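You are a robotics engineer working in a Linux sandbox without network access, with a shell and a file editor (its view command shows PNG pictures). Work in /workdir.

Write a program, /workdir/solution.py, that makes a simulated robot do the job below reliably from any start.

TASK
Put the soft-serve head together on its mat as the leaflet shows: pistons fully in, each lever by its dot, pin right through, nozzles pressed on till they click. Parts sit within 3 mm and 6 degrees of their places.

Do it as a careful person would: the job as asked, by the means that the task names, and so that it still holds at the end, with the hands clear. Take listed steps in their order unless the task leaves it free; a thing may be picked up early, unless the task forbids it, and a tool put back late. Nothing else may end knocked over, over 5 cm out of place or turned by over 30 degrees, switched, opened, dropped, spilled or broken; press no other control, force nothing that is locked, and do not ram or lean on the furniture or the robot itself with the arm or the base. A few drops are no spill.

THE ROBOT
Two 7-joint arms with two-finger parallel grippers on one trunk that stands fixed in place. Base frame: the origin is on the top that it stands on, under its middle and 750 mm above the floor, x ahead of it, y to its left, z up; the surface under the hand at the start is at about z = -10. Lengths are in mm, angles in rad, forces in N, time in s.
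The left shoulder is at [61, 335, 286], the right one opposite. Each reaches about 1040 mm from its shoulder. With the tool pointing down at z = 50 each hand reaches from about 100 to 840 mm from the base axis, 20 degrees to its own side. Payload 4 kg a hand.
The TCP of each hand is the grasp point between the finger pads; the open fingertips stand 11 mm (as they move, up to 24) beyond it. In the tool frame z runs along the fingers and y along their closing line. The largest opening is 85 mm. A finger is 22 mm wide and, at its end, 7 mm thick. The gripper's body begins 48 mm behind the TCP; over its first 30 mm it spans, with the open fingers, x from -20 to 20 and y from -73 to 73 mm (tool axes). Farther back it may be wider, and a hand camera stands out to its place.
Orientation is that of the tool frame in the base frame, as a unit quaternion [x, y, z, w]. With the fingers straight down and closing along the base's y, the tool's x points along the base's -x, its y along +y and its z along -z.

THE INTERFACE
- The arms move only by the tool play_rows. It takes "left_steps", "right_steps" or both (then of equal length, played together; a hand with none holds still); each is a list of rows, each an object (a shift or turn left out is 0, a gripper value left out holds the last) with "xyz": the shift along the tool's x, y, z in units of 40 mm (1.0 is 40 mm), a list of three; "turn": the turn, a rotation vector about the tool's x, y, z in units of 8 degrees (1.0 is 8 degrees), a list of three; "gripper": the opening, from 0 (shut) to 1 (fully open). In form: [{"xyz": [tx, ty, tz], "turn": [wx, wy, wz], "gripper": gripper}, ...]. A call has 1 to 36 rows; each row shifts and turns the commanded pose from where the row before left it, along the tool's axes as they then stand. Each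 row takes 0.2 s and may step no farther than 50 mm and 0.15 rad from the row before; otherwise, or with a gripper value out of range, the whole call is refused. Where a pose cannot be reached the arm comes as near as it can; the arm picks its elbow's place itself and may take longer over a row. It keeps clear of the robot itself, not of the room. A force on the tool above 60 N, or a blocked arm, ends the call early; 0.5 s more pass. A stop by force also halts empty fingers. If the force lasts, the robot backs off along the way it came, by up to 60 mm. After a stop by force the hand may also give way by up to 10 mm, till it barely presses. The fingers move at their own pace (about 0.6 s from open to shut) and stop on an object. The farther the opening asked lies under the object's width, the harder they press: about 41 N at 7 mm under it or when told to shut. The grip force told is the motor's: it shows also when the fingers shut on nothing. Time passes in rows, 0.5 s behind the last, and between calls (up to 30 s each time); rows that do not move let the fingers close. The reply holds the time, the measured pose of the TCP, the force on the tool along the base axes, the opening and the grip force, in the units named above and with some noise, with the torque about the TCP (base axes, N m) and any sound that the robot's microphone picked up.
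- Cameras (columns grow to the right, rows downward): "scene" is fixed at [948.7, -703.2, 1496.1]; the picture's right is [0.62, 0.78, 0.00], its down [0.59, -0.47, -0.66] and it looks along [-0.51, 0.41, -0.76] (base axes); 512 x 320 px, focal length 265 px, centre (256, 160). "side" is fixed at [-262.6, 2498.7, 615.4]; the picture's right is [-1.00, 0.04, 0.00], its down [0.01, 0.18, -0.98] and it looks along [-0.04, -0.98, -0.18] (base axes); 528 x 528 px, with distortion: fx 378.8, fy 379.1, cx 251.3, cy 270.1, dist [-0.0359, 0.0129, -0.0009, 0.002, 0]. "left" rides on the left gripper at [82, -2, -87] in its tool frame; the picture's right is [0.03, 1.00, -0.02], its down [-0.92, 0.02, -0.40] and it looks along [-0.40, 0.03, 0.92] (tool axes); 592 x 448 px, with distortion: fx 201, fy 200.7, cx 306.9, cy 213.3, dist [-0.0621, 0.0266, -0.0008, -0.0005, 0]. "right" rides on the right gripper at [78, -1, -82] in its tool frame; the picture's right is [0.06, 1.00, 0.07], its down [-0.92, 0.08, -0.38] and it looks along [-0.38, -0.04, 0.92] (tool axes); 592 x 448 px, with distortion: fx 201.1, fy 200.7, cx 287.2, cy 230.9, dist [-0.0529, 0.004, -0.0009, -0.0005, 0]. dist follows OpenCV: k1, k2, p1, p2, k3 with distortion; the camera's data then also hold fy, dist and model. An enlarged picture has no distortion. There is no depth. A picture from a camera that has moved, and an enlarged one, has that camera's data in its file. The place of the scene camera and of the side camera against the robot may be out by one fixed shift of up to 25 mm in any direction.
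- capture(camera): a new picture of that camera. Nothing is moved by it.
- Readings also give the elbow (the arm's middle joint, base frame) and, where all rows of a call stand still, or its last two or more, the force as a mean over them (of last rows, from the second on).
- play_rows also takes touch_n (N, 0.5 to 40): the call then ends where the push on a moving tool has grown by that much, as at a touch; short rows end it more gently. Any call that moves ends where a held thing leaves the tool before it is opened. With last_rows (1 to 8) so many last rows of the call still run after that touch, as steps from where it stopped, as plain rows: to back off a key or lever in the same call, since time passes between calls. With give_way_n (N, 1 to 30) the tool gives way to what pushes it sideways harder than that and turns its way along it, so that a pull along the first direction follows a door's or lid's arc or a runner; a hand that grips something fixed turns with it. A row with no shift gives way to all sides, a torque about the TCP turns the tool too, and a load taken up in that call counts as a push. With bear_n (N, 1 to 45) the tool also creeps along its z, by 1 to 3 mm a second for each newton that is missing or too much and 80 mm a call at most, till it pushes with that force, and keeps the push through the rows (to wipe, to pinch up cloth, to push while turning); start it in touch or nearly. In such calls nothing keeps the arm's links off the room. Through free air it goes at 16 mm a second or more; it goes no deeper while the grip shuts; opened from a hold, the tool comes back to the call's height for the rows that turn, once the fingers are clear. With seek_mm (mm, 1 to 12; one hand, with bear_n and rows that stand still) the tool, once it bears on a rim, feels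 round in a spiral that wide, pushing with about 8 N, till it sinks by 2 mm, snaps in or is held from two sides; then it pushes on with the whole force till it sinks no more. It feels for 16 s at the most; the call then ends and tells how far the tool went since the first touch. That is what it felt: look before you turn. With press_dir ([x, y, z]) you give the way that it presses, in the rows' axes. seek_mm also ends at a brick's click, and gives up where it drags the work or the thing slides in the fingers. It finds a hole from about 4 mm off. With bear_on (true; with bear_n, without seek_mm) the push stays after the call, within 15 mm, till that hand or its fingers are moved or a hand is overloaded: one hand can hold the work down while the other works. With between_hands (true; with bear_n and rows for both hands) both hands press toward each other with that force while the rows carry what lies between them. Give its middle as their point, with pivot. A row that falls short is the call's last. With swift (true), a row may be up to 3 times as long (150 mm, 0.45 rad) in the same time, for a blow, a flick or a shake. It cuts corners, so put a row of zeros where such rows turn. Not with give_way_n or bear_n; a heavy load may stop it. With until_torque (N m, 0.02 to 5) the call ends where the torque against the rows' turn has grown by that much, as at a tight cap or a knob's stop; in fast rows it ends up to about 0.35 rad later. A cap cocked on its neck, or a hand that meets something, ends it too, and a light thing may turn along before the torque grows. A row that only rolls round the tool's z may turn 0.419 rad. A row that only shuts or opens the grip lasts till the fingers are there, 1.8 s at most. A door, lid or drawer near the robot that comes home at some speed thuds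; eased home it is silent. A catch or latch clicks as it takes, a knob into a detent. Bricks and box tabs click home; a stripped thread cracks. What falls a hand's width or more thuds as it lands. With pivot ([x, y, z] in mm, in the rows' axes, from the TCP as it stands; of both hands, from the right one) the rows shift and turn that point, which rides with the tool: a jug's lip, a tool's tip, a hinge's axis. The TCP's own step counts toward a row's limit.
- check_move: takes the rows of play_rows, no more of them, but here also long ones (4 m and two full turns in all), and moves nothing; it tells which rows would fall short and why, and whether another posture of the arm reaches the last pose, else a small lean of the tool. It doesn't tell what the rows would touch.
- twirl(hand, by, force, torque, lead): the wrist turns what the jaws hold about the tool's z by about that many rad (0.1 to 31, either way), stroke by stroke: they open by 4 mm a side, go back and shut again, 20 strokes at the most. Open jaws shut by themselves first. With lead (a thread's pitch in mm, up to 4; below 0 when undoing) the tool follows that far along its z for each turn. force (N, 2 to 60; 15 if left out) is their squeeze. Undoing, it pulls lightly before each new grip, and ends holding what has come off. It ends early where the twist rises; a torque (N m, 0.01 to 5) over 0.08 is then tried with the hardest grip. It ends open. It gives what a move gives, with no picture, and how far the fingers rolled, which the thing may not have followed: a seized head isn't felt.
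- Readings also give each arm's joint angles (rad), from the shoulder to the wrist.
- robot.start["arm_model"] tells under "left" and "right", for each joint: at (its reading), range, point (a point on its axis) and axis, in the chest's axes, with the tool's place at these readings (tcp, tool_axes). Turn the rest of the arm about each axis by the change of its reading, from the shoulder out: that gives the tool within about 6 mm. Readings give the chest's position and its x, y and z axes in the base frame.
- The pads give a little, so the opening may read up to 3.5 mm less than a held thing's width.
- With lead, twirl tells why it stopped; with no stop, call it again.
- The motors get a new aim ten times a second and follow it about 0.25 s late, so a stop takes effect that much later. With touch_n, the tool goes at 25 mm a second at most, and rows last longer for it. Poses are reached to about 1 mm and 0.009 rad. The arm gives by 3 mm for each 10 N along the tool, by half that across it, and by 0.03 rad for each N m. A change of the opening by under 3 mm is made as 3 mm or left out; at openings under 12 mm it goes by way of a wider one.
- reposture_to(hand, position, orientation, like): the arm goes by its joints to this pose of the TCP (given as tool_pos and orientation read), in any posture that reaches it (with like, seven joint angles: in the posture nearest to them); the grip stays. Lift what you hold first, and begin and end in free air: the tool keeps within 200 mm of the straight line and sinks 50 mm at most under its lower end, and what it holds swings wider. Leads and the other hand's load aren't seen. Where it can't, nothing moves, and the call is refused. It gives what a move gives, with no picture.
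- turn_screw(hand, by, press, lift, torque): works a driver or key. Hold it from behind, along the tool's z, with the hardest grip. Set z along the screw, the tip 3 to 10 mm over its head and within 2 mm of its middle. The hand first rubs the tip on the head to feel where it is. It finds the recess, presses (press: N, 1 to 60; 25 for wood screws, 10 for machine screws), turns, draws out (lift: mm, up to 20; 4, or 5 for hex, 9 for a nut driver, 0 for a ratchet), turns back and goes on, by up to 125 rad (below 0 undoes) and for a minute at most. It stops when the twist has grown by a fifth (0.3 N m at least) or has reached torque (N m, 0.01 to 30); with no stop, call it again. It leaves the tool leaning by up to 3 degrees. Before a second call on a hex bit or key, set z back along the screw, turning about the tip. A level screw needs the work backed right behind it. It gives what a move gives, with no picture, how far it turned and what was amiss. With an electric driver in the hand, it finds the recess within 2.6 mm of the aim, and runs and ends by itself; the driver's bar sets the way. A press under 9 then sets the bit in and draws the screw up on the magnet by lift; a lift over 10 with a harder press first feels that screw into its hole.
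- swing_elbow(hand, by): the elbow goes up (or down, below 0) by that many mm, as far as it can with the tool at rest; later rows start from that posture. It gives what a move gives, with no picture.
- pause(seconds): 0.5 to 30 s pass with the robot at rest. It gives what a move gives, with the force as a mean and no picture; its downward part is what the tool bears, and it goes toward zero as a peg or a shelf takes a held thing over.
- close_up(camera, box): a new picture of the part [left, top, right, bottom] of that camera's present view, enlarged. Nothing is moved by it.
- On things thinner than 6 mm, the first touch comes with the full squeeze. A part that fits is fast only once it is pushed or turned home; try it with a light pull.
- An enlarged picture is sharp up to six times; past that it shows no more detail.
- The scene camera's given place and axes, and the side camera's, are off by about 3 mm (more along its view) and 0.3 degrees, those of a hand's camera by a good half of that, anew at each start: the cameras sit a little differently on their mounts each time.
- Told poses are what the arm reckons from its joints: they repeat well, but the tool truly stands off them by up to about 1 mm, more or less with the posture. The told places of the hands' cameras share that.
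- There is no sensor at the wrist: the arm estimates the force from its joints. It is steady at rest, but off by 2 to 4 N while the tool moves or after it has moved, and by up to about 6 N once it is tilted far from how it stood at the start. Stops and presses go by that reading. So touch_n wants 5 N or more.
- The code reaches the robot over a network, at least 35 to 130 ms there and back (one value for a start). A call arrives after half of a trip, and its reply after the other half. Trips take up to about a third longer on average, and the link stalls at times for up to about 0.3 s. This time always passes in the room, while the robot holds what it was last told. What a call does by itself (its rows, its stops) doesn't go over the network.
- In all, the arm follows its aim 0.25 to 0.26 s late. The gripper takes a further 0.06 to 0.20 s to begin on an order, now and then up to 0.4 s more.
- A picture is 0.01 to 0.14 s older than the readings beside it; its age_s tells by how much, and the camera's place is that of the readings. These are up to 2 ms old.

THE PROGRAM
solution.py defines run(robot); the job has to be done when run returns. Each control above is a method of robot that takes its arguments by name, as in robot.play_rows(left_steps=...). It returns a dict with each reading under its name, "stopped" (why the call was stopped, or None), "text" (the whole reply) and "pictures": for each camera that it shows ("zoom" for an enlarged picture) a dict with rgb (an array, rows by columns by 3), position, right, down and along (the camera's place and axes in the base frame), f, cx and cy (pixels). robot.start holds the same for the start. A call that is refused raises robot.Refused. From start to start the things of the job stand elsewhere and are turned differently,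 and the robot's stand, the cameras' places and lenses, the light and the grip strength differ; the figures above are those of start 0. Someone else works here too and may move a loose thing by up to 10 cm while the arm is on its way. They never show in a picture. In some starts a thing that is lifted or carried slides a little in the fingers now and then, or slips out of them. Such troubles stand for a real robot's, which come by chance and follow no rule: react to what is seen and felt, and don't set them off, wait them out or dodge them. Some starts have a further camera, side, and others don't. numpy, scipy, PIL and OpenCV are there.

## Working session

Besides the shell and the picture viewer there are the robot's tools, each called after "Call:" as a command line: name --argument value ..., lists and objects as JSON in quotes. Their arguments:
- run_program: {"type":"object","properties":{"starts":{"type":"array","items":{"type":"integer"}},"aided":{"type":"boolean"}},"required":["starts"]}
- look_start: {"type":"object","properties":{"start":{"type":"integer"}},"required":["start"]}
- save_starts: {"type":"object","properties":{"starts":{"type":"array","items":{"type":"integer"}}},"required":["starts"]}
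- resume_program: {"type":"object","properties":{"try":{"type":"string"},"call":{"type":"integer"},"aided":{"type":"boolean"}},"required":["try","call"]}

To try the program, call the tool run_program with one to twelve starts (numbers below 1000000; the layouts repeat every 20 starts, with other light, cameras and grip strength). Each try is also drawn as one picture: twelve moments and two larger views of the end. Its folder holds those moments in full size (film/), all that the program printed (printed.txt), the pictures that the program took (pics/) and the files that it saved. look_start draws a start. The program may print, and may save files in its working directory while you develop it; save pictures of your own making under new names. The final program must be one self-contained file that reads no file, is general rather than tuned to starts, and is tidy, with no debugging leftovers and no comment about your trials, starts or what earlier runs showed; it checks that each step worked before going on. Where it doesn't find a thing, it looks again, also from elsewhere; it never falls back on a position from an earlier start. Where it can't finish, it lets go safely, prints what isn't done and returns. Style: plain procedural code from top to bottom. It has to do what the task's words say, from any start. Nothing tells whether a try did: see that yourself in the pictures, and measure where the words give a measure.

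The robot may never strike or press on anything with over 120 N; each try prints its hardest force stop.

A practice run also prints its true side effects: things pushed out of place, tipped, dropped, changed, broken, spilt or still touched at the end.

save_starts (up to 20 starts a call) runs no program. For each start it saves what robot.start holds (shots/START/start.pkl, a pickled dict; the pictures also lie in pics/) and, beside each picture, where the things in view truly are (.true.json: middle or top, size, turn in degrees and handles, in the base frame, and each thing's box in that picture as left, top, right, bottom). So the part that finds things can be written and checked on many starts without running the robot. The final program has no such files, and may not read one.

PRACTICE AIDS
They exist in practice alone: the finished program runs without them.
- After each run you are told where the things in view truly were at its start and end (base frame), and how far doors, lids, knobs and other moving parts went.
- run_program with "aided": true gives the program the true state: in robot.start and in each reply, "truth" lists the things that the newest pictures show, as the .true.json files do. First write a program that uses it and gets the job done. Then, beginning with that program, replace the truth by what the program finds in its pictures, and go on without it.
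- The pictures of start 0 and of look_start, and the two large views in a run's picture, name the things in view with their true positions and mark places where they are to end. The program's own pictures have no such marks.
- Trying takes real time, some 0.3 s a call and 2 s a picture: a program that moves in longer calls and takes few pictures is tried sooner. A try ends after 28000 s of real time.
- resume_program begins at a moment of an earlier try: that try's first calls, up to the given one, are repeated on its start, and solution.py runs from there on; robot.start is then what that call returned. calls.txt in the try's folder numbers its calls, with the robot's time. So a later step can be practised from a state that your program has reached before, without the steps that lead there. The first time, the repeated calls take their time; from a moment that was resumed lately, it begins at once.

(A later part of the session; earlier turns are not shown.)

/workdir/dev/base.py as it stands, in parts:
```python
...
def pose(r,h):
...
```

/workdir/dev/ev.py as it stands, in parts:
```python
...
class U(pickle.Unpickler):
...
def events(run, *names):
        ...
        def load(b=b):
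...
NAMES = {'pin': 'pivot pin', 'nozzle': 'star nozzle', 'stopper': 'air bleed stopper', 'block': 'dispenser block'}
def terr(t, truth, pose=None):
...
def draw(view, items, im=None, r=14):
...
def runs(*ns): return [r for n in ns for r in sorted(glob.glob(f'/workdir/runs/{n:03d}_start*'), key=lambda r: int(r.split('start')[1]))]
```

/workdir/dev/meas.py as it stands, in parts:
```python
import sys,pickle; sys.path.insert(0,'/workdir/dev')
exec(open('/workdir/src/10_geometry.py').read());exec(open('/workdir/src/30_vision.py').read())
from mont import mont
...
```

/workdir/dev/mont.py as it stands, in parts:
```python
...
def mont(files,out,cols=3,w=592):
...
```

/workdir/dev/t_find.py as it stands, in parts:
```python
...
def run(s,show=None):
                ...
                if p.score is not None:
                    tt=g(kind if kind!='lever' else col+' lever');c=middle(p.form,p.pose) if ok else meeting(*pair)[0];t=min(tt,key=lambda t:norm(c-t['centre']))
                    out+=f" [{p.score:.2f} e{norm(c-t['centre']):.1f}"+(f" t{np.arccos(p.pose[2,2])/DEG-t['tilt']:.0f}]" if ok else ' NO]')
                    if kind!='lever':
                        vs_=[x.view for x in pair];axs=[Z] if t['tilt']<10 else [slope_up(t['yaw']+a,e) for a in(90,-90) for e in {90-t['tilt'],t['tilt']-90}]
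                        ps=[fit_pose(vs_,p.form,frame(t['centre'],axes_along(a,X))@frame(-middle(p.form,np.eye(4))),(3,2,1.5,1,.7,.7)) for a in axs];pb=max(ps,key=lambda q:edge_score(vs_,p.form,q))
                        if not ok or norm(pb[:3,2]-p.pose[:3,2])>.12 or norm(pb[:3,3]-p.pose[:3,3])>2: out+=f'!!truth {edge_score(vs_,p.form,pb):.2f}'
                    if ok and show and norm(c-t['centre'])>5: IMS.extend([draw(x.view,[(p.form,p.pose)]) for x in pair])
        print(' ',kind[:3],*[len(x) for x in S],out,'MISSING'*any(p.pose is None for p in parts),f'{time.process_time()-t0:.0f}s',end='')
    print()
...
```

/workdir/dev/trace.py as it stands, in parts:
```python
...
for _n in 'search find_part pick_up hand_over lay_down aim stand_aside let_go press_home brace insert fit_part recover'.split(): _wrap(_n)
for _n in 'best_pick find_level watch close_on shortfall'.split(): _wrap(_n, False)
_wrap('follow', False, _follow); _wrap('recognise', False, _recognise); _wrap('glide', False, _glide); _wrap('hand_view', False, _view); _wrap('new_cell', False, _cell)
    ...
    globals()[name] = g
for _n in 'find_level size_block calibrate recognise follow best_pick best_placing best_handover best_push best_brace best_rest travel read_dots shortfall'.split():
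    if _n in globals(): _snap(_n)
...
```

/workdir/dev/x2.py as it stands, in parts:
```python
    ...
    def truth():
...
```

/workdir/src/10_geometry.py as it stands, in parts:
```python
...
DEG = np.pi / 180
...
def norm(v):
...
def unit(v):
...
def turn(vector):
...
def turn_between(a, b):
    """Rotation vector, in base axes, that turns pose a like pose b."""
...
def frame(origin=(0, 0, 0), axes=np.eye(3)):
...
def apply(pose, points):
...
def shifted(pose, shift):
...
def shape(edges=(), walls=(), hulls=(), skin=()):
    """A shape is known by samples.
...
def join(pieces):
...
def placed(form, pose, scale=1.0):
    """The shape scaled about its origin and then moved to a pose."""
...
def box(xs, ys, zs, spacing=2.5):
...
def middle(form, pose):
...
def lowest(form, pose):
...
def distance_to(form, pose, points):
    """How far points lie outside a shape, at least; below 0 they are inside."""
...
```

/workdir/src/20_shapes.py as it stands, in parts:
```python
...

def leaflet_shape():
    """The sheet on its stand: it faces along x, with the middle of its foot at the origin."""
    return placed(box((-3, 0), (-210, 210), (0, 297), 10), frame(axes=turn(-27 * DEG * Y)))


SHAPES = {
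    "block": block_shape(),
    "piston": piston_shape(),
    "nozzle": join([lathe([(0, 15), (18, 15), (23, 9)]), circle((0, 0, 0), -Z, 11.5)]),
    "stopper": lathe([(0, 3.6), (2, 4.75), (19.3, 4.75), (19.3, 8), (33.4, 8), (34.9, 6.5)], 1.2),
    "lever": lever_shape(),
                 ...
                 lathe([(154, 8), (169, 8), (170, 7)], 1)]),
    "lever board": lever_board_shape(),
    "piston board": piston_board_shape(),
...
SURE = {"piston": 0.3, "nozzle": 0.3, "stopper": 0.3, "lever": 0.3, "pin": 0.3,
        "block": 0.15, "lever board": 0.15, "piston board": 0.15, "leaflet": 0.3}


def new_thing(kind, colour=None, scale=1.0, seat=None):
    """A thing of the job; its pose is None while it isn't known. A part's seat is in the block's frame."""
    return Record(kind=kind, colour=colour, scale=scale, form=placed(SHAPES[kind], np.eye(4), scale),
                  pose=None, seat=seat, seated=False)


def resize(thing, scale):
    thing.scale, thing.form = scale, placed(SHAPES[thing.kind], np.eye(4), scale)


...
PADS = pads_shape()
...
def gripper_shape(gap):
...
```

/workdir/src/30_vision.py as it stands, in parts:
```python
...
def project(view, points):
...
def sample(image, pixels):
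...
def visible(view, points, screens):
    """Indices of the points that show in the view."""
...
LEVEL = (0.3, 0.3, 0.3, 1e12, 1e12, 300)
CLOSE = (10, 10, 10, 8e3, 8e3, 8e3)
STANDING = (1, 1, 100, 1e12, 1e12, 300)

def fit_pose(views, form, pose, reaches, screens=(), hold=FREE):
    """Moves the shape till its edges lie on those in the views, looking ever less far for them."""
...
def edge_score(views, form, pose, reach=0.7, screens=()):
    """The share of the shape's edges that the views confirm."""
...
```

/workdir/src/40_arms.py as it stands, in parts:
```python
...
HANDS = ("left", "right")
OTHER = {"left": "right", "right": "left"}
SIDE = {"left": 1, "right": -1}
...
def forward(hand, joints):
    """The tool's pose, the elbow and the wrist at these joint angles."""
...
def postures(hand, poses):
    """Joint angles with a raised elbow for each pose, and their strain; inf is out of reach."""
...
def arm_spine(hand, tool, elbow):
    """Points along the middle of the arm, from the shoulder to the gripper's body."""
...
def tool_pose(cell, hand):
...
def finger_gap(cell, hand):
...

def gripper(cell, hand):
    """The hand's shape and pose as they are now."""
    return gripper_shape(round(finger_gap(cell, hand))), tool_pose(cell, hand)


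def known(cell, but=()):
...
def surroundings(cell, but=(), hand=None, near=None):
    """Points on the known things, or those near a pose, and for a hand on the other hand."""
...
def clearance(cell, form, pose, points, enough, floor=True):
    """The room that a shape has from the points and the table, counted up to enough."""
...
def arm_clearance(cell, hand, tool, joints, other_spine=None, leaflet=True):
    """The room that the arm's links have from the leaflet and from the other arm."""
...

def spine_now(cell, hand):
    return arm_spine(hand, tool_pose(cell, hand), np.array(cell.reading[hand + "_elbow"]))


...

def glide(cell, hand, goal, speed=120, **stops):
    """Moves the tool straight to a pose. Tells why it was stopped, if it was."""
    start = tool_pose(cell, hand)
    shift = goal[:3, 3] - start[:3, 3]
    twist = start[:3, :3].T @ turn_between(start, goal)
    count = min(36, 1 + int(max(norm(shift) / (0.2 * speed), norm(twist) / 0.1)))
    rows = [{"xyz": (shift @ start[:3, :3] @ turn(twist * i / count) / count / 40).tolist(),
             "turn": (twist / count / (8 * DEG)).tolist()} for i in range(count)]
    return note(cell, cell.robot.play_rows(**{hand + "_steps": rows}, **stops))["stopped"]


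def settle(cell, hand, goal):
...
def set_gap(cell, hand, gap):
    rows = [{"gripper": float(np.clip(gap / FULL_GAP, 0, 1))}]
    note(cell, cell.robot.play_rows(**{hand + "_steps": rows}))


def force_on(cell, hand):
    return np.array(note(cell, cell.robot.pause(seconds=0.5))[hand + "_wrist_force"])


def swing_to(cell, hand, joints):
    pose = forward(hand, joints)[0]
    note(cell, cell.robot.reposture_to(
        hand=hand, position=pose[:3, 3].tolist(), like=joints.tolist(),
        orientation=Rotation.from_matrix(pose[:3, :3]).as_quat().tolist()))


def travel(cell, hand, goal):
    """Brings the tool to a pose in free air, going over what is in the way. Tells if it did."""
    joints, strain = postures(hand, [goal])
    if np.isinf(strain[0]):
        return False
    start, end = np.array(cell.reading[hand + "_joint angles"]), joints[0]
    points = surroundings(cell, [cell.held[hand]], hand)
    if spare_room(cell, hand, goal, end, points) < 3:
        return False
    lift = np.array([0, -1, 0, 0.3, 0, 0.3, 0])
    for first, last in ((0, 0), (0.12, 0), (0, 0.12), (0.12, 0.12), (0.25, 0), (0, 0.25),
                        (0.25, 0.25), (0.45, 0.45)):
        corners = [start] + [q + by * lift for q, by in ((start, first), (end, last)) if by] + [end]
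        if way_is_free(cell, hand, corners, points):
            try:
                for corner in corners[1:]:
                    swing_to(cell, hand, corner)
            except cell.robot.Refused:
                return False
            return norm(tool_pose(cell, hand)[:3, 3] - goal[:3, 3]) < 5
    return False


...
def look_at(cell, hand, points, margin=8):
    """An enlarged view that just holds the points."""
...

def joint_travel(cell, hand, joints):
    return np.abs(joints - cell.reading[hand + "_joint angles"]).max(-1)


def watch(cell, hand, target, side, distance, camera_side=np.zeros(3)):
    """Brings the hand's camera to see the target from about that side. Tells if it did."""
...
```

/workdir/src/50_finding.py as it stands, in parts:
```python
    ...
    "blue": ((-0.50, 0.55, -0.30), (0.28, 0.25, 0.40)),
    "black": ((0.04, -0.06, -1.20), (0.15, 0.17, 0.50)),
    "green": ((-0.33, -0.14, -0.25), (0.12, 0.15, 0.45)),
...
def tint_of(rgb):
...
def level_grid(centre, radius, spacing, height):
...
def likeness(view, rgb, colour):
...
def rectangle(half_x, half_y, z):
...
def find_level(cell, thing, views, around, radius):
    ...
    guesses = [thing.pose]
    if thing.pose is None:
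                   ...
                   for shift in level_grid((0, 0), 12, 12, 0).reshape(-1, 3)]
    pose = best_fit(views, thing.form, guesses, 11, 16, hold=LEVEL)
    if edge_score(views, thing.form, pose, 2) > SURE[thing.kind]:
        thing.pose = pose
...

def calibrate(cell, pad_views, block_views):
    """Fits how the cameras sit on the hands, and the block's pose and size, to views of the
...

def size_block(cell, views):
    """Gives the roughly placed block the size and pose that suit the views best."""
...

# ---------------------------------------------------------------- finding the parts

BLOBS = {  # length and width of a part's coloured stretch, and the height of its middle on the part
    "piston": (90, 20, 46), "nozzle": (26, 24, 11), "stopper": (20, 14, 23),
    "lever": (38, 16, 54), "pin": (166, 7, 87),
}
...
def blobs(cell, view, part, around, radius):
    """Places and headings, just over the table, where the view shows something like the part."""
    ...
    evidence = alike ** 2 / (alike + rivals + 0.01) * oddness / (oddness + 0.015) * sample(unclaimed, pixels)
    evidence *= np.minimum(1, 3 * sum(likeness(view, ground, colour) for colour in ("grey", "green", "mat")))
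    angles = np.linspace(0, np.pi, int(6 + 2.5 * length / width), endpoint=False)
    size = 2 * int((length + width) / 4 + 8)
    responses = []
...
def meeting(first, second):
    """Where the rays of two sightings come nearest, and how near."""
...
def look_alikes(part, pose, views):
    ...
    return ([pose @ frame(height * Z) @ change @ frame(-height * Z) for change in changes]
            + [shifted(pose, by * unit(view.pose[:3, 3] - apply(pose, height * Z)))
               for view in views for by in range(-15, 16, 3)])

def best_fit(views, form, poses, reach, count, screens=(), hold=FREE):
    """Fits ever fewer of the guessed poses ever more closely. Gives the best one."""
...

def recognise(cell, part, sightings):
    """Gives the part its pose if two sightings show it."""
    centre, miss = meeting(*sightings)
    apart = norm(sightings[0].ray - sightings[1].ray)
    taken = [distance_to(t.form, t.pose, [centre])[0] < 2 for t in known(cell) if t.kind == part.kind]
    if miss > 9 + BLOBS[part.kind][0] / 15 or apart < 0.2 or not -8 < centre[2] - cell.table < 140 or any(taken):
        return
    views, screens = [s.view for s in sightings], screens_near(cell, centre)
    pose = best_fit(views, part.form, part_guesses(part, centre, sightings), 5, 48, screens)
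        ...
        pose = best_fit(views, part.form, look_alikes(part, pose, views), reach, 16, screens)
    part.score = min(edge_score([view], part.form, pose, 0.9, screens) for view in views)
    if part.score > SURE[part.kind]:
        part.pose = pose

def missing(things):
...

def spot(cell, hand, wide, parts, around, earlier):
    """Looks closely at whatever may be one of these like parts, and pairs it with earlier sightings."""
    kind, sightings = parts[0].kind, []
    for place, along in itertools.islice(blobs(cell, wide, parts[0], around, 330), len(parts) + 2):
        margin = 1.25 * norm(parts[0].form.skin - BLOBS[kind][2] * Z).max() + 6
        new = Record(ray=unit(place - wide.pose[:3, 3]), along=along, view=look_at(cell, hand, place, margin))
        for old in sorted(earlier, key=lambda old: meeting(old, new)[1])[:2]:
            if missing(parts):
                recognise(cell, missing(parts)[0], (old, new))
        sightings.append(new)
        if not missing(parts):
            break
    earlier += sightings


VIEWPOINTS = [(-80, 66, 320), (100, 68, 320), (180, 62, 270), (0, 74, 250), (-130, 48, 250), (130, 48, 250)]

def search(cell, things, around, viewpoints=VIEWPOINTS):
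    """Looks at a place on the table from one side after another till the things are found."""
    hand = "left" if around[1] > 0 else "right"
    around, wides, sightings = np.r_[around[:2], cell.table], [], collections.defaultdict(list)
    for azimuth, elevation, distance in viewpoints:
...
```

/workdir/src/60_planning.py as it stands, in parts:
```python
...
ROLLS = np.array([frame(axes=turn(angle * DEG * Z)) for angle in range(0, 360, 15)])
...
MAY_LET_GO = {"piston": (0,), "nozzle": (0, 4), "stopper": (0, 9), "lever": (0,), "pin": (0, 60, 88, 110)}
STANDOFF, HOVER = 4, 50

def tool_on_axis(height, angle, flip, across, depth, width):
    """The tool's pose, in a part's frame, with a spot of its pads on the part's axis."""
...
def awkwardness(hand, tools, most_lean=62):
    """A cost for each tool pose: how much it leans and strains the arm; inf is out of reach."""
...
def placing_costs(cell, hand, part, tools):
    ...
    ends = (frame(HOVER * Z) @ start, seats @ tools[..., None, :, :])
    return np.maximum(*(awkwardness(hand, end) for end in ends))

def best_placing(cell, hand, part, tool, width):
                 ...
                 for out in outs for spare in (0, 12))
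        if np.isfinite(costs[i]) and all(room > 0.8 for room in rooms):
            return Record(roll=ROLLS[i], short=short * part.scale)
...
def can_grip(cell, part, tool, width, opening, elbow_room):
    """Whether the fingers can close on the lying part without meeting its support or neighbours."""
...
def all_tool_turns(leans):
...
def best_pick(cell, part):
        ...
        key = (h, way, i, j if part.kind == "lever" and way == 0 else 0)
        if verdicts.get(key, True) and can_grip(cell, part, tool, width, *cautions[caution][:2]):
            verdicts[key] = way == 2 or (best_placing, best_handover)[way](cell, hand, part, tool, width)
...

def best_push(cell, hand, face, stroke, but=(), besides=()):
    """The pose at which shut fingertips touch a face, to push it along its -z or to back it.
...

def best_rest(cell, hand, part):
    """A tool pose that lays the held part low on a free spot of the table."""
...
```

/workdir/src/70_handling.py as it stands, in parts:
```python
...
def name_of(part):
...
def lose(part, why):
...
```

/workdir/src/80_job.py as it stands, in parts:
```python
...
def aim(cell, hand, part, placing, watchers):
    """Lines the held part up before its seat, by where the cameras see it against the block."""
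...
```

```bash
cd /workdir; for r in runs/014_*; do echo "$(basename $r) $(grep ' block <' $r/log.txt | sed 's/.*> //;s/{.*//') $(grep recognise $r/log.txt | sed 's/.*recognise //;s/\[[0-9, ]*\] //;s/<.*> err//;s/ lever//' | python3 -c "
import sys,re,numpy as np
for l in sys.stdin:
    w=l.split();e=re.findall(r'-?\d+\.\d*',l)[1:]
    print(w[0][:3],w[1][1:],'NO' if 'None' in l else '%.0f'%np.linalg.norm([float(x) for x in e]),end='|')
") $(grep missing $r/log.txt | sed 's/.*missing//')"; done
cat > dev/t_blk.py <<'EOF'
exec(open('/workdir/dev/ev.py').read())
ims=[]
for r in runs(14):
    e=events(r,'size_block')[0]; cell,views=e.load(); b=cell.block; e0=terr(b,e.truth); yaw=np.arctan2(b.pose[1,0],b.pose[0,0])/DEG
    if r.endswith(('start1','start26')): ims+=[draw(v,[(b.form,b.pose)]) for v in views[:3]]
    size_block(cell,views); print(r[-8:],len(views),e0,round(yaw),'->',terr(b,e.truth),round(b.scale,2),round(edge_score(views,b.form,b.pose,1.5),2))
mont(ims,'v/a.png',3,400)
EOF
export OMP_NUM_THREADS=1 OPENBLAS_NUM_THREADS=1; python dev/t_blk.py
```

```text
014_start1 165.0 0.20 err[ -1.71  12.82 -23.45]    []
014_start24 169.2 0.70 err[-0.44  0.35 -0.85]  pis .71 2|pis .75 1|pis .49 2|pin .36 1|noz .54 2|noz .62 1|noz .61 1|sto .61 1|sto .58 1|bro .59 1|yel .61 1|pin .52 2|  []
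014_start25 166.1 0.72 err[-0.48  0.4   0.71]  pis .79 1|pis .79 2|pis .79 2|pin .35 1|noz .57 1|noz .49 0|noz .57 0|sto .53 1|sto .63 1|bro .40 0|yel .48 1|pin .48 1|  []
014_start26 155.6 0.49 err[-0.35  0.55 -0.36]    []
014_start28 162.0 0.73 err[-0.3  -0.51  0.6 ]  pis .73 1|pis .71 0|pis .72 1|pin .39 1|noz .68 0|noz .58 1|noz .62 0|sto .54 1|sto .68 1|bro .55 1|yel .64 1|pin .51 1|  []
014_start32 170.9 0.72 err[-0.21 -0.28 -1.08]  pis .81 1|pis .81 1|pis .78 1|pin .39 1|noz .62 1|noz .61 0|noz .62 0|sto .58 0|sto .61 0|bro .56 1|yel .58 0|pin .66 1|  []
014_start33 154.9 0.71 err[-0.28 -0.54 -0.03]  pis .76 1|pis .75 1|pis .76 1|pin .37 2|noz .65 2|noz .57 1|noz .58 1|sto .64 1|sto .49 1|bro .54 1|yel .49 1|pin .52 1|  []
014_start36 163.0 0.69 err[-0.03  0.36  0.69]  pis .78 2|pis .77 2|pis .13 NO|pin .42 2|pis .72 2|noz .62 1|noz .68 0|noz .55 1|sto .58 0|sto .63 1|bro .57 1|yel .50 1|pin .64 1|  []
014_start38 176.7 0.67 err[-1.41  0.11 -2.3 ]  pis .61 2|pis .15 NO|pis .31 3|pis .71 2|pin .18 NO|pin .40 8|noz .60 2|noz .62 3|noz .59 4|sto .60 3|sto .56 2|bro .56 2|yel .57 4|pin .58 3|  []
014_start39 168.7 0.69 err[ 0.15 -0.88 -0.42]  pis .65 1|pis .72 1|pis .69 1|pin .40 1|noz .42 1|noz .23 NO|noz .44 2|noz .51 1|sto .48 2|sto .44 1|bro .50 2|yel .54 2|pin .44 1|  []
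014_start41 164.7 0.21 err[ -0.72  11.84 -23.06]    []
014_start57 159.9 0.77 err[-1.36 -0.79 -0.8 ]  pis .64 1|pis .75 2|pis .69 2|pin .33 1|noz .33 2|noz .37 2|noz .14 NO|noz .21 NO|noz .19 NO|noz .16 NO|sto .50 3|sto .40 3|bro .54 1|yel .50 3|pin .51 1|noz .26 NO|noz .30 119|  []
4_start1 6 [ -2.61  14.55 -22.47] 0 -> [ -2.77  14.77 -22.29] 1.0 0.21
_start24 6 [-0.93  0.32 -2.99] -10 -> [ 0.76 -0.2  -2.55] 1.03 0.52
_start25 6 [-0.02 -0.04  0.51] 9 -> [0.33 0.4  0.73] 1.0 0.61
_start26 6 [  1.18  10.72 -10.02] 6 -> [-0.12  8.45 -8.07] 0.94 0.24
_start28 6 [ 1.77 -1.97  0.91] 10 -> [ 1.2  -1.09  0.4 ] 0.97 0.59
_start32 6 [ 1.73 -3.3   0.71] -2 -> [ 0.88 -0.52 -2.43] 1.03 0.55
_start33 6 [ 0.86  7.99 -7.74] 10 -> [-0.61 -0.16  1.37] 0.94 0.6
_start36 6 [ 1.86 -0.42 -0.2 ] -6 -> [0.79 0.8  2.08] 0.97 0.59
_start38 6 [-3.47 -4.69  3.15] -1 -> [-1.94 -0.43 -1.5 ] 1.06 0.55
_start39 6 [-0.35 -0.42  0.43] 3 -> [-0.45 -0.37  0.66] 1.0 0.63
_start41 6 [ -1.51  14.26 -22.21] 0 -> [ -1.94  14.99 -22.34] 1.0 0.21
_start57 6 [  0.5  -11.45 -10.12] -9 -> [-0.58 -4.12 -2.61] 0.97 0.34
```

View /workdir/v/a.png

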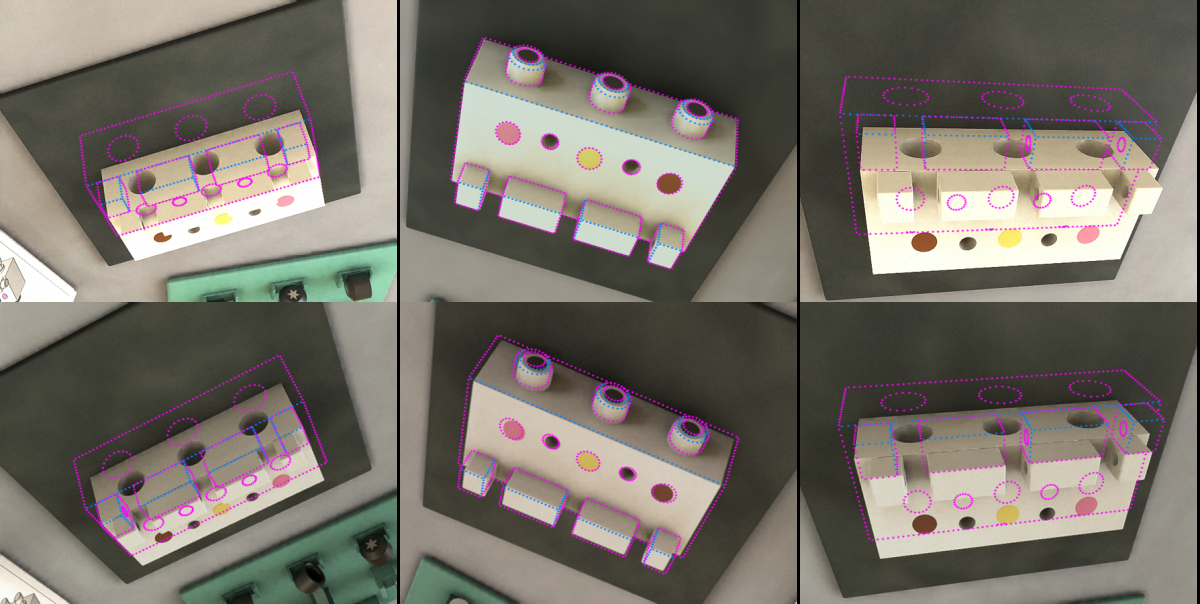

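```bash
cd /workdir && python - <<'EOF'
import re
p='src/50_finding.py';s=open(p).read()
a=s.index('def size_block');b=s.index('# ---------------------------------------------------------------- finding the parts')
s=s[:a]+'''def along_rays(pose, place, views, slides):
    """The pose slid along each view's line of sight to a place."""
    return [shifted(pose, slide * unit(view.pose[:3, 3] - place)) for view in views for slide in slides]


def size_block(cell, views):
    """Gives the roughly placed block the size and pose that suit the views best."""
    block, fits = cell.block, []
    guesses = along_rays(block.pose, middle(block.form, block.pose), views[:2], range(-48, 49, 4))
    for scale in np.arange(0.91, 1.1, 0.03):
        resize(block, scale)
        pose = best_fit(views, block.form, guesses, 7, 3, hold=LEVEL)
        fits.append((edge_score(views, block.form, pose, 1.5), scale, pose))
    _, scale, block.pose = max(fits, key=lambda fit: fit[0])
    resize(block, scale)


'''+s[b:]
s=s.replace('''            + [shifted(pose, by * unit(view.pose[:3, 3] - apply(pose, height * Z)))
               for view in views for by in range(-15, 16, 3)])''','''            + along_rays(pose, apply(pose, height * Z), views, range(-15, 16, 3)))''')
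open(p,'w').write(s)
EOF
cat > dev/t_blk.py <<'EOF'
exec(open('/workdir/dev/ev.py').read())
for r in runs(14)[int(sys.argv[1])::2]:
    e=events(r,'calibrate')[1]; cell,pads,views=e.load(); b=cell.block; b0=events(r,'size_block')[0].load()[0].block; b.pose=b0.pose; resize(b,1.0); t0=time.process_time()
    size_block(cell,views); print(r[-8:],terr(b,e.truth),round(b.scale,2),round(edge_score(views,b.form,b.pose,1.5),2),f'{time.process_time()-t0:.0f}s',end=' ')
    for i in range(2): calibrate(cell,pads,views); print('|',terr(b,e.truth),round(166*b.scale,1),round(edge_score(views,b.form,b.pose),2),end=' ')
    print(cell.mount['left'][:3],cell.mount['right'][:3],np.array([edge_score([v],PADS,v.tool) for v in pads]))
EOF
cat > dev/par.sh <<'EOF'
export OMP_NUM_THREADS=1 OPENBLAS_NUM_THREADS=1; cd /workdir; f=$1; shift; (python dev/$f.py 0 "$@" > /tmp/a.txt 2>&1 & python dev/$f.py 1 "$@" > /tmp/b.txt 2>&1; wait); cat /tmp/a.txt /tmp/b.txt | sed 's/np.float64//g;s/array//g'
EOF
bash dev/par.sh t_blk; grep "recognise noz" runs/014_start57/log.txt | cut -c1-150
```

```text
4_start1 [-0.21 -0.55 -1.81] 0.94 0.69 16s | [-0.47 -0.29 -0.84] 154.8 0.74 | [-0.47 -0.29 -0.84] 154.8 0.74 [-0.37  0.12 -0.12] [1.07 0.65 0.29] [0.7  0.48]
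_start25 [0.31 0.38 0.75] 1.0 0.61 16s | [-0.48  0.4   0.71] 166.1 0.72 | [-0.48  0.4   0.71] 166.1 0.72 [-0.56 -1.56  1.3 ] [-0.24 -0.14  0.08] [0.48 0.52]
_start28 [ 1.18 -1.08  0.41] 0.97 0.6 17s | [-0.3  -0.51  0.6 ] 162.0 0.73 | [-0.3  -0.51  0.6 ] 162.0 0.73 [-0.73 -0.59  1.03] [0.14 1.1  1.94] [0.68 0.63]
_start33 [-0.72 -0.28  1.4 ] 0.94 0.6 17s | [-0.28 -0.54 -0.03] 154.9 0.71 | [-0.28 -0.54 -0.03] 154.9 0.71 [ 0.21 -0.68 -0.76] [-0.64 -1.28 -1.2 ] [0.49 0.69]
_start38 [-1.93 -0.42 -1.51] 1.06 0.55 17s | [-1.41  0.11 -2.3 ] 176.7 0.67 | [-1.41  0.11 -2.3 ] 176.8 0.67 [0.   1.26 2.09] [ 0.2   0.21 -1.26] [0.3  0.51]
_start41 [-0.04  0.42 -1.36] 0.94 0.6 17s | [-0.18  0.24 -0.27] 154.6 0.71 | [-0.18  0.24 -0.26] 154.6 0.71 [-0.91  0.86 -1.84] [-0.9   0.47  1.41] [0.72 0.57]
_start24 [ 0.72 -0.18 -2.51] 1.03 0.52 16s | [-0.44  0.35 -0.85] 169.2 0.7 | [-0.44  0.35 -0.84] 169.2 0.7 [-0.75  0.98 -0.55] [ 0.73  0.32 -2.32] [0.5  0.47]
_start26 [0.83 1.46 0.84] 0.94 0.59 16s | [ 0.31  0.61 -0.3 ] 155.0 0.71 | [ 0.31  0.61 -0.3 ] 155.0 0.71 [-0.72  0.49 -1.26] [ 1.14 -1.15  1.95] [0.58 0.16]
_start32 [ 0.89 -0.51 -2.43] 1.03 0.55 16s | [-0.21 -0.28 -1.08] 170.9 0.72 | [-0.21 -0.28 -1.08] 170.9 0.72 [-0.89  0.82  0.48] [1.25 0.27 2.71] [0.31 0.61]
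_start36 [0.79 0.81 2.04] 0.97 0.59 18s | [-0.03  0.36  0.69] 163.0 0.69 | [-0.03  0.36  0.69] 163.0 0.69 [-1.35 -0.92  0.79] [ 2.01 -0.33 -1.17] [0.38 0.54]
_start39 [-0.45 -0.37  0.66] 1.0 0.63 17s | [ 0.15 -0.88 -0.42] 168.7 0.69 | [ 0.15 -0.88 -0.42] 168.7 0.69 [-0.23 -1.03  0.37] [-1.08  0.01 -1.12] [0.61 0.3 ]
_start57 [-2.28 -2.1   1.22] 0.97 0.53 18s | [-1.36 -0.79 -0.79] 159.9 0.77 | [-1.36 -0.79 -0.79] 159.9 0.77 [-0.73 -0.8  -1.47] [-0.36 -1.41  0.46] [0.51 0.42]
  81.8 #49 c26 .  recognise nozzle 0.33 [39, 49] <[702.9 -69.2  26.4] z[-0.14 -0.99  0.01] x[0.   0.01 1.  ]> err[-0.61 -1.13  1.59]
  81.8 #50 c27 .  recognise nozzle 0.37 [38, 50] <[628.7 -59.4  26.2] z[ 0.06 -1.    0.01] x[-0.03  0.01  1.  ]> err[-0.72 -0.5   1.35]
  81.8 #51 c29 .  recognise nozzle 0.14 [40, 51] None 
  81.8 #51 c30 .  recognise nozzle 0.21 [41, 51] None 
  81.8 #52 c31 .  recognise nozzle 0.19 [40, 52] None 
  81.8 #53 c33 .  recognise nozzle 0.16 [39, 53] None 
 121.9 #61 c56 .  recognise nozzle 0.26 [52, 61] None 
 121.9 #61 c57 .  recognise nozzle 0.30 [40, 61] <[ 455.2 -119.5  -26.3] z[0.94 0.33 0.06] x[-0.18  0.34  0.92]> err[-92.4  -55.85 -50.58]
```

```bash
cd /workdir && cat > dev/t1.py <<'EOF'
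exec(open('/workdir/dev/ev.py').read())
ims={}
for e in events('014_start57','recognise'):
    cell,part,ss=e.load()
    if part.kind=='nozzle':
        for s in ss: ims[s.view.n]=s.view.rgb[:,:,::-1]
print(sorted(ims)); mont([ims[k] for k in (38,39,40,49,50,52)],'v/a.png',3,330)
EOF
python dev/t1.py
```

```text
[37, 38, 39, 40, 41, 49, 50, 51, 52, 53, 61]
```

View /workdir/v/a.png

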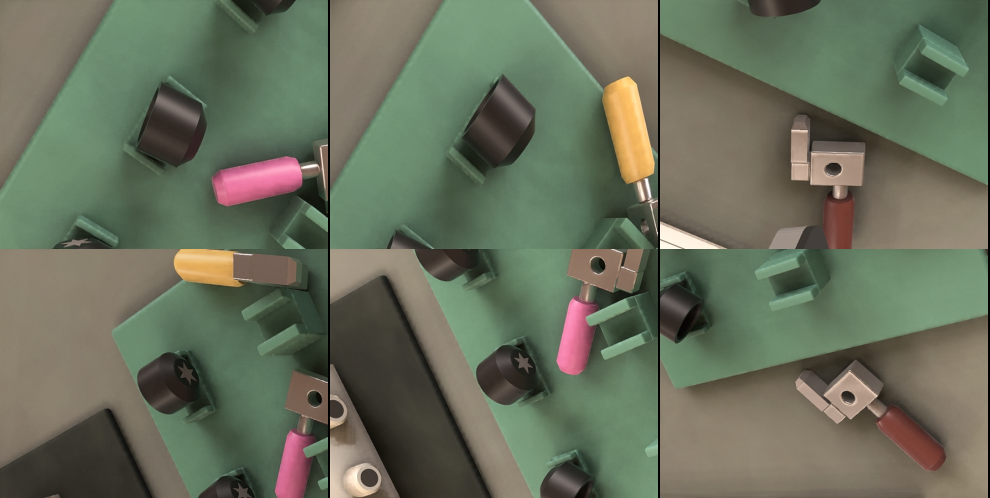

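```bash
cd /workdir && cat > dev/t1.py <<'EOF'
exec(open('/workdir/dev/ev.py').read())
ims=[]
es=[e for e in events('014_start57','find_level') if e.load()[1].kind=='lever board']
cell,th,wides,around,_=es[-1].load()
for p in cell.parts[3:11]: p.pose=None
for v in wides:
    im=v.rgb[:,:,::-1].copy(); print(v.grey)
    for k,(c,a) in enumerate(itertools.islice(blobs(cell,v,cell.parts[3],around,330),8)):
        cv2.putText(im,str(k),tuple(np.int32(project(v,c)).tolist()),0,0.4,(0,0,255))
    c=np.int32(project(v,np.array([600,-120,20.]))); x,y=max(0,c[0]-130),max(0,c[1]-100)
    ims+=[im[y:y+200,x:x+260], cv2.cvtColor(np.uint8(255*likeness(v,v.rgb,'black')*v.free),8)[y:y+200,x:x+260]]
mont(ims[::2]+ims[1::2],'v/a.png',3,380)
EOF
python dev/t1.py
```

```text
[ 0.05 -0.16  4.9 ]
[ 0.05 -0.16  4.99]
[ 0.05 -0.15  5.03]
```

View /workdir/v/a.png

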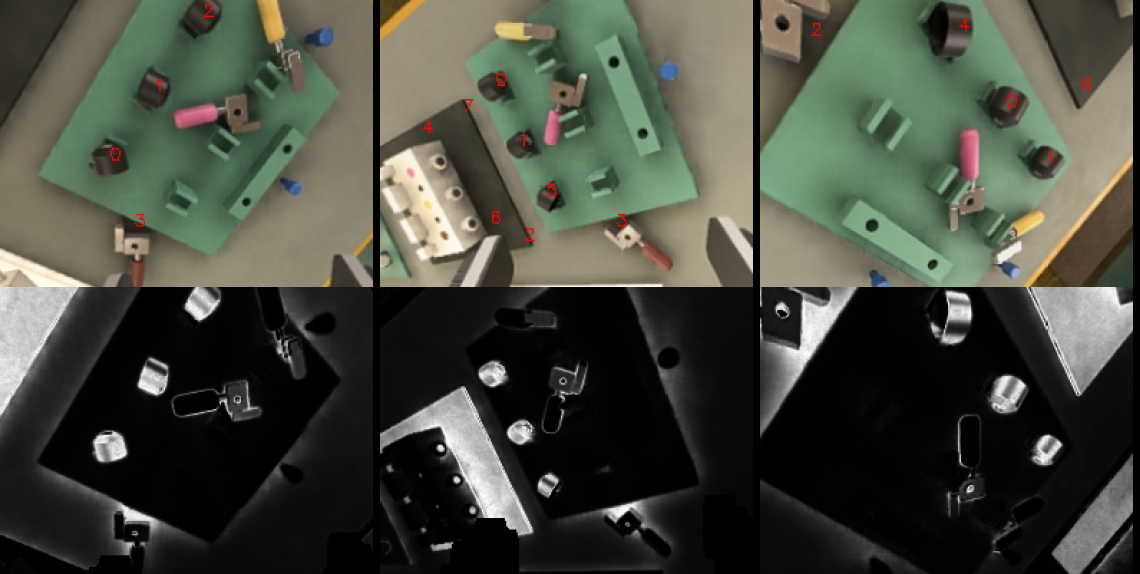

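```bash
cd /workdir && cat > dev/t_blob.py <<'EOF'
exec(open('/workdir/dev/ev.py').read())
tints=collections.defaultdict(list)
for r in runs(*map(int,sys.argv[2:]))[int(sys.argv[1])::2]:
    out=''
    for board,idx in (('piston board',(0,11)),('lever board',(3,6,8,9,10))):
        es=[e for e in events(r,'find_level')[2:] if e.load()[1].kind==board]
        if not es: continue
        cell,th,wides,around,_=es[-1].load(); truth=es[-1].truth
        for p in cell.parts:
            if (p.kind in('piston','pin'))==(board[0]=='p'): p.pose=None
        for i in idx:
            p=cell.parts[i]; out+=' '+p.colour[:3]+':'
            for v in wides[:3]:
                bl=[unit(c-v.pose[:3,3]) for c,a in itertools.islice(blobs(cell,v,p,around,330),10)]; ranks=[]
                for t in truth.get(NAMES.get(p.kind,name_of(p)),[]):
                    d=[norm(np.cross(t-v.pose[:3,3],b)) for b in bl]; ok=[k for k,x in enumerate(d) if x<{'lever':42,'pin':25}.get(p.kind,15)]
                    ranks.append(str(ok[0]) if ok else 'x' if len(visible(v,t[None],[])) else '-')
                    if p.kind=='nozzle' and ranks[-1]!='-': tints['black'].append(np.median(tint_of(sample(v.rgb,project(v,t+level_grid((0,0),6,2,0)))).reshape(-1,3),0)-v.grey)
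                out+=''.join(sorted(ranks))+' '
        if th.pose is not None:
            for v in wides: tints['green'].append(np.median(tint_of(sample(v.rgb,project(v,apply(th.pose,rectangle(100,80,9)))[None])).reshape(-1,3),0)-v.grey)
    print(r[-8:],out)
for k,v in tints.items(): print(k,np.mean(v,0),np.std(v,0),np.min(v,0),np.max(v,0))
EOF
bash dev/par.sh t_blob 14
```

```text
4_start1 
_start25  whi:012 012  ste:2 0  bla:012 012  blu:01 01  bro:0 0  yel:0 0  pin:0 0 
_start28  whi:012 012  ste:2 0  bla:012 012  blu:01 01  bro:0 0  yel:0 0  pin:0 0 
_start33  whi:012 012  ste:0 0  bla:012 012  blu:01 01  bro:0 0  yel:0 0  pin:0 0 
_start38  whi:012 012 1xx  ste:3 0 0  bla:012 012  blu:01 01  bro:0 0  yel:0 0  pin:0 0 
_start41 
green [-0.34 -0.09 -0.24] [0.03 0.04 0.1 ] [-0.38 -0.16 -0.43] [-0.28 -0.03 -0.04]
black [ 0.01 -0.06 -1.07] [0.02 0.04 0.15] [-0.03 -0.14 -1.28] [ 0.04  0.03 -0.77]
_start24  whi:012 012  ste:1 0  bla:012 012  blu:01 01  bro:0 0  yel:0 0  pin:0 0 
_start26 
_start32  whi:012 012  ste:0 0  bla:012 012  blu:01 01  bro:0 0  yel:0 0  pin:0 0 
_start36  whi:01x 012 01x  ste:0 0 0  bla:012 012  blu:01 01  bro:0 0  yel:0 0  pin:0 0 
_start39  whi:012 012  ste:0 0  bla:012 012  blu:01 01  bro:0 0  yel:0 0  pin:0 0 
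_start57  whi:012 012  ste:0 0  bla:012 015 014  blu:01 01 01  bro:0 0 0  yel:0 0 0  pin:0 0 0 
green [-0.33 -0.07 -0.27] [0.04 0.02 0.13] [-0.4 -0.1 -0.5] [-0.17 -0.04 -0.01]
black [ 0.06 -0.05 -1.06] [0.03 0.06 0.14] [-0.02 -0.16 -1.35] [ 0.1   0.07 -0.66]
```

```bash
cd /workdir && cat > dev/ed.py <<'EOF'
def sub(p, a, b, n=1):
    p = '/workdir/src/' + p; s = open(p).read(); assert s.count(a) >= 1, (p, a); assert n == 0 or s.count(a) == n, (p, a, s.count(a)); open(p, 'w').write(s.replace(a, b))
def redef(p, name, new):
    import re
    p = '/workdir/src/' + p; s = open(p).read(); a = s.index(f'def {name}(')
    m = re.search(r'\n\n\n(?=\S)|\n*\Z', s[a:]); b = a + m.start()
    open(p, 'w').write(s[:a] + new.strip('\n') + s[b:] if new else s[:a] + s[a + m.end():])
EOF
python - <<'EOF'
exec(open('/workdir/dev/ed.py').read())
f='20_shapes.py'
redef(f,'leaflet_shape','''
def leaflet_shape():
    """The sheet, facing along x with the middle of its foot at the origin, and the room that its stand takes."""
    sheet = placed(box((-3, 0), (-210, 210), (0, 297), 10), frame(axes=turn(-27 * DEG * Y)))
    return join([sheet, shape(skin=box((-190, -70), (-210, 210), (0, 130), 16).skin)])
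''')
sub(f,'"block": 0.15,','"block": 0.4,')
redef(f,'new_thing','''
def new_thing(kind, colour=None, scale=1.0, seat=None):
    """A thing of the job. Its pose is None while that isn't known.

    A part's seat is its place in the block's frame, and in_block its pose there once it is put in.
    """
    return Record(kind=kind, colour=colour, scale=scale, form=placed(SHAPES[kind], np.eye(4), scale),
                  pose=None, last_seen=np.array([570.0, 0, 0]), seat=seat, in_block=None, home=False)
''')
f='40_arms.py'
redef(f,'note','''
def note(cell, reply, hand, goal):
    """Keeps a move's readings and the pose now commanded. A held part goes along, unless it has slipped out."""
    cell.reading = reply
    cell.clicks += "click" in reply["text"]
    lag = norm(tool_pose(cell, hand)[:3, 3] - goal[:3, 3])
    fell_short = reply["stopped"] or lag > 3 + 0.5 * norm(force_on(cell, hand))
    cell.aim[hand] = tool_pose(cell, hand) if fell_short else goal
    for holder, part in cell.held.items():
        if part:
            part.pose = tool_pose(cell, holder) @ part.in_hand
            if finger_gap(cell, holder) < 0.3 * part.width:
                cell.held[holder] = None
                raise lose(part, "slipped out of the fingers")
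    return not fell_short
''')
redef(f,'glide','''
def glide(cell, hand, goal, speed=120, **stops):
    """Moves the tool straight to a pose. Tells if it got there."""
    start = cell.aim[hand]
    shift = goal[:3, 3] - start[:3, 3]
    twist = start[:3, :3].T @ turn_between(start, goal)
    count = min(36, 1 + int(max(norm(shift) / (0.2 * speed), norm(twist) / 0.1)))
    rows = [{"xyz": (shift @ start[:3, :3] @ turn(twist * i / count) / count / 40).tolist(),
             "turn": (twist / count / (8 * DEG)).tolist()} for i in range(count)]
    return note(cell, cell.robot.play_rows(**{hand + "_steps": rows}, **stops), hand, goal)
''')
redef(f,'settle','')
redef(f,'force_on','')
sub(f,'''def gripper(cell, hand):''','''def force_on(cell, hand):
    return np.array(cell.reading[hand + "_wrist_force"])


def joint_angles(cell, hand):
    return np.array(cell.reading[hand + "_joint angles"])


def gripper(cell, hand):''')
sub(f,'''    note(cell, cell.robot.play_rows(**{hand + "_steps": rows}))''','''    note(cell, cell.robot.play_rows(**{hand + "_steps": rows}), hand, cell.aim[hand])''')
redef(f,'swing_to','''
def swing_to(cell, hand, joints):
    """Moves the arm by its joints, in shorter legs where a long one is refused. Tells if it got there."""
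    pose = forward(hand, joints)[0]
    try:
        return note(cell, cell.robot.reposture_to(
            hand=hand, position=pose[:3, 3].tolist(), like=joints.tolist(),
            orientation=Rotation.from_matrix(pose[:3, :3]).as_quat().tolist()), hand, pose)
    except cell.robot.Refused:
        halfway = (joint_angles(cell, hand) + joints) / 2
        return (joint_travel(cell, hand, joints) > 0.4
                and swing_to(cell, hand, halfway) and swing_to(cell, hand, joints))
''')
sub(f,'np.array(cell.reading[hand + "_joint angles"]), joints[0]','joint_angles(cell, hand), joints[0]')
sub(f,'''            try:
                for corner in corners[1:]:
                    swing_to(cell, hand, corner)
            except cell.robot.Refused:
                return False
            return norm(tool_pose(cell, hand)[:3, 3] - goal[:3, 3]) < 5
''','''            return all(swing_to(cell, hand, corner) for corner in corners[1:])
''')
redef(f,'joint_travel','')
sub(f,'def gripper(cell, hand):','''def joint_travel(cell, hand, joints):
    return np.abs(joints - joint_angles(cell, hand)).max(-1)


def gripper(cell, hand):''')
sub(f,'def spine_now(','''def arm_fits(cell, hand, tool, other_tool=None):
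    """Whether the arm reaches a pose clear of the leaflet, and of the other arm with its tool so placed."""
    (joints,), (strain,) = postures(hand, [tool])
    other_spine = None
    if other_tool is not None:
        elbow = forward(OTHER[hand], postures(OTHER[hand], [other_tool])[0][0])[1]
        other_spine = arm_spine(OTHER[hand], other_tool, elbow)
    return np.isfinite(strain) and arm_clearance(cell, hand, tool, joints, other_spine) > 20


def spine_now(''')
f='50_finding.py'
sub(f,'"black": ((0.04, -0.06, -1.20), (0.15, 0.17, 0.50))','"black": ((0.04, -0.06, -1.10), (0.16, 0.17, 0.55))')
sub(f,'''    pose = best_fit(views, thing.form, guesses, 11, 16, hold=LEVEL)
    if edge_score(views, thing.form, pose, 2) > SURE[thing.kind]:''','''    pose = best_fit(views, thing.form, guesses, 11, 16, hold=STANDING if cell.parts else LEVEL)
    if edge_score(views, thing.form, pose, 2) > (0.3 if thing is cell.leaflet else 0.15):''')
sub(f,'''    evidence *= np.minimum(1, 3 * sum(likeness(view, ground, colour) for colour in ("grey", "green", "mat")))
''','''    evidence *= np.minimum(1, 3 * sum(likeness(view, ground, colour) for colour in ("grey", "green", "mat")))
    evidence *= 1 - 0.5 * likeness(view, ground, part.colour)
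''')
sub(f,'''    if part.score > SURE[part.kind]:
        part.pose = pose''','''    if part.score > SURE[part.kind] and lowest(part.form, pose) > cell.table - 6:
        part.pose = pose''')
sub(f,'''    part.score = min(edge_score([view], part.form, pose, 0.9, screens) for view in views)''',
'''    part.score = min(edge_score([view], part.form, fit_pose([view], part.form, pose, (1.5, 1), hold=SHIFT_ONLY), 0.8, screens)
                     for view in views)''')
sub('30_vision.py','STANDING = ','SHIFT_ONLY = (30, 30, 30, 1e12, 1e12, 1e12)\nSTANDING = ')
redef(f,'spot','''
def spot(cell, hand, wide, parts, around, earlier):
    """Looks closely at whatever may be one of these like parts, and pairs it with earlier sightings."""
    margin = 1.25 * norm(parts[0].form.skin - BLOBS[parts[0].kind][2] * Z).max() + 6
    sightings = []
    for place, along in itertools.islice(blobs(cell, wide, parts[0], around, 330), len(parts) + 6):
        new = Record(ray=unit(place - wide.pose[:3, 3]), along=along, view=wide)
        partners = [old for old in earlier if may_be(cell, parts[0], old, new)]
        if missing(parts) and (partners or len(sightings) < len(parts) + 2):
            new.view = look_at(cell, hand, place, margin)
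            sightings.append(new)
            for old in sorted(partners, key=lambda old: meeting(old, new)[1])[:2]:
                if missing(parts) and may_be(cell, parts[0], old, new):
                    recognise(cell, missing(parts)[0], (old, new))
    earlier += sightings
''')
sub(f,'''def recognise(cell, part, sightings):
    """Gives the part its pose if two sightings show it."""
    centre, miss = meeting(*sightings)
    apart = norm(sightings[0].ray - sightings[1].ray)
    taken = [distance_to(t.form, t.pose, [centre])[0] < 2 for t in known(cell) if t.kind == part.kind]
    if miss > 9 + BLOBS[part.kind][0] / 15 or apart < 0.2 or not -8 < centre[2] - cell.table < 140 or any(taken):
        return
''','''def may_be(cell, part, first, second):
    """Whether two sightings meet over the table, at a place where no such part is known yet."""
    centre, miss = meeting(first, second)
    return (miss < 9 + BLOBS[part.kind][0] / 15 and norm(first.ray - second.ray) > 0.2
            and -8 < centre[2] - cell.table < 140
            and all(distance_to(t.form, t.pose, [centre])[0] > 2 for t in known(cell) if t.kind == part.kind))


def recognise(cell, part, sightings):
    """Gives the part its pose if two sightings show it."""
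    centre = meeting(*sightings)[0]
''')
sub(f,'''    hand = "left" if around[1] > 0 else "right"
''','''    hand = max(HANDS, key=lambda hand: (cell.held[hand] is None, around[1] * SIDE[hand]))
''')
f='60_planning.py'
sub(f,'STANDOFF, HOVER = 4, 50','SEATING_HAND = {"piston": "left", "nozzle": "right"}\nSTANDOFF, HOVER = 4, 50')
sub(f,'''    return np.maximum(*(awkwardness(hand, end) for end in ends))''','''    barred = 0 if SEATING_HAND.get(part.kind, hand) == hand else np.inf
    return np.maximum(*(awkwardness(hand, end) for end in ends)) + barred''')
sub(f,'''        if np.isfinite(costs[i]) and all(room > 0.8 for room in rooms):''','''        if np.isfinite(costs[i]) and all(room > 0.8 for room in rooms) and arm_fits(cell, hand, seat @ tool):''')
sub(f,'''        if verdicts.get(key, True) and can_grip(cell, part, tool, width, *cautions[caution][:2]):''','''        if (verdicts.get(key, True) and can_grip(cell, part, tool, width, *cautions[caution][:2])
                and arm_fits(cell, hand, part.pose @ tool)):''')
redef(f,'best_push','''
def best_push(cell, hand, face, stroke=0, but=(), other_tools=(), other_gap=0):
    """The pose at which shut fingertips touch a face, to back it or to push it a stroke along its -z.

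    The other hand is to be at its given poses meanwhile.
    """
    touches = [tool_on_axis(0, 0, 1, 0, 0, 0)]
    touches += [tool_on_axis(0, angle, flip, -11 * flip, 0, 0) for angle in (25, 40, 55, 70, 82) for flip in (1, -1)]
    tools = (face @ ROLLS[:, None] @ np.array(touches)).reshape(-1, 4, 4)
    way = [frame(-share * stroke * face[:3, 2]) for share in (0, 0.5, 1)]
    costs = np.max([awkwardness(hand, move @ tools) for move in way + [frame(HOVER * Z)]], 0)
    costs += 0.1 * joint_travel(cell, hand, postures(hand, tools)[0])
    points = surroundings(cell, but, near=face)
    others = np.reshape([apply(pose, gripper_shape(round(other_gap)).skin) for pose in other_tools], (-1, 3))
    for tool in tools[np.argsort(costs)[:np.isfinite(costs).sum()]]:
        poses = [move @ shifted(tool, 2 * face[:3, 2]) for move in way + [frame(HOVER * Z)]]
        if (all(clearance(cell, gripper_shape(0), pose, points, 2) > 0.5 for pose in poses)
                and all(clearance(cell, gripper_shape(0), pose, others, 22, floor=False) >= 22 for pose in poses)
                and all(arm_fits(cell, hand, pose, other) for pose in poses for other in [None, *other_tools])):
            return tool
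    return None
''')
redef(f,'best_rest','''
def best_rest(cell, hand, part, view):
    """A tool pose that lays the held part low on a spot where the view shows bare table."""
    form, points = gripper_shape(round(finger_gap(cell, hand)) + 12), surroundings(cell, [part], hand)
    turns = all_tool_turns((0, 15, 30, 45, 60))
    centres = np.array([middle(part.form, t @ part.in_hand) for t in turns])
    depths = np.array([min(lowest(form, t) - 1, lowest(part.form, t @ part.in_hand)) for t in turns])
    spots = level_grid((560, 0), 520, 20, cell.table)[:, 15:-15].reshape(-1, 3)
    pixels = project(view, spots[:, None] + level_grid((0, 0), 48, 8, 0).reshape(-1, 3))
    bare = (likeness(view, sample(view.rgb, pixels), "grey") * sample(view.free, pixels) > 0.25).all(1)
    spots = [spot for spot in spots[bare] if norm(points[:, :2] - spot[:2]).min() > 70]
    for spot in sorted(spots, key=lambda spot: norm(spot - part.pose[:3, 3]))[:48:3]:
        tools = turns.copy()
        tools[:, :3, 3] = spot - np.c_[centres[:, :2], depths]
        costs = awkwardness(hand, tools) + 0.6 * (centres[:, 2] - depths)
        for tool in tools[np.argsort(costs)[:min(20, np.isfinite(costs).sum())]]:
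            bodies = ((form, tool), (part.form, tool @ part.in_hand))
            if all(clearance(cell, *body, points, 15, floor=False) >= 15 for body in bodies) and arm_fits(cell, hand, tool):
                return tool
    return None
''')
EOF
grep -n "" src/60_planning.py | sed -n 108,125p
```

```text
108:                offer = best_offer(cell, part, {giver: tool, taker: takes[i, j]})
109:                if offer is not None:
110:                    return Record(offer=offer, tool=takes[i, j], width=grips[i].width)
111:    return None
112:
113:
114:def all_tool_turns(leans):
115:    return np.array([frame(axes=tool_axes(heading(side * DEG), lean * DEG, heading(toward * DEG)))
116:                     for lean in leans for toward in range(0, 360, 30 if lean else 360)
117:                     for side in range(0, 360, 20)])
118:
119:
120:def best_offer(cell, part, tools):
121:    """A pose of the part in the air at which both hands can hold it as given."""
122:    points = surroundings(cell, [part])
123:    places = [(x, cell.block.pose[1, 3] / 2 + y, z) for x in (470, 560) for y in (-110, 0, 110) for z in (130, 190)]
124:    turns = all_tool_turns((15, 30, 45, 60, 75)) @ frame(axes=tools["left"][:3, :3].T)
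125:    poses = np.vstack([frame(place) @ turns @ frame(-middle(part.form, np.eye(4))) for place in places])
```

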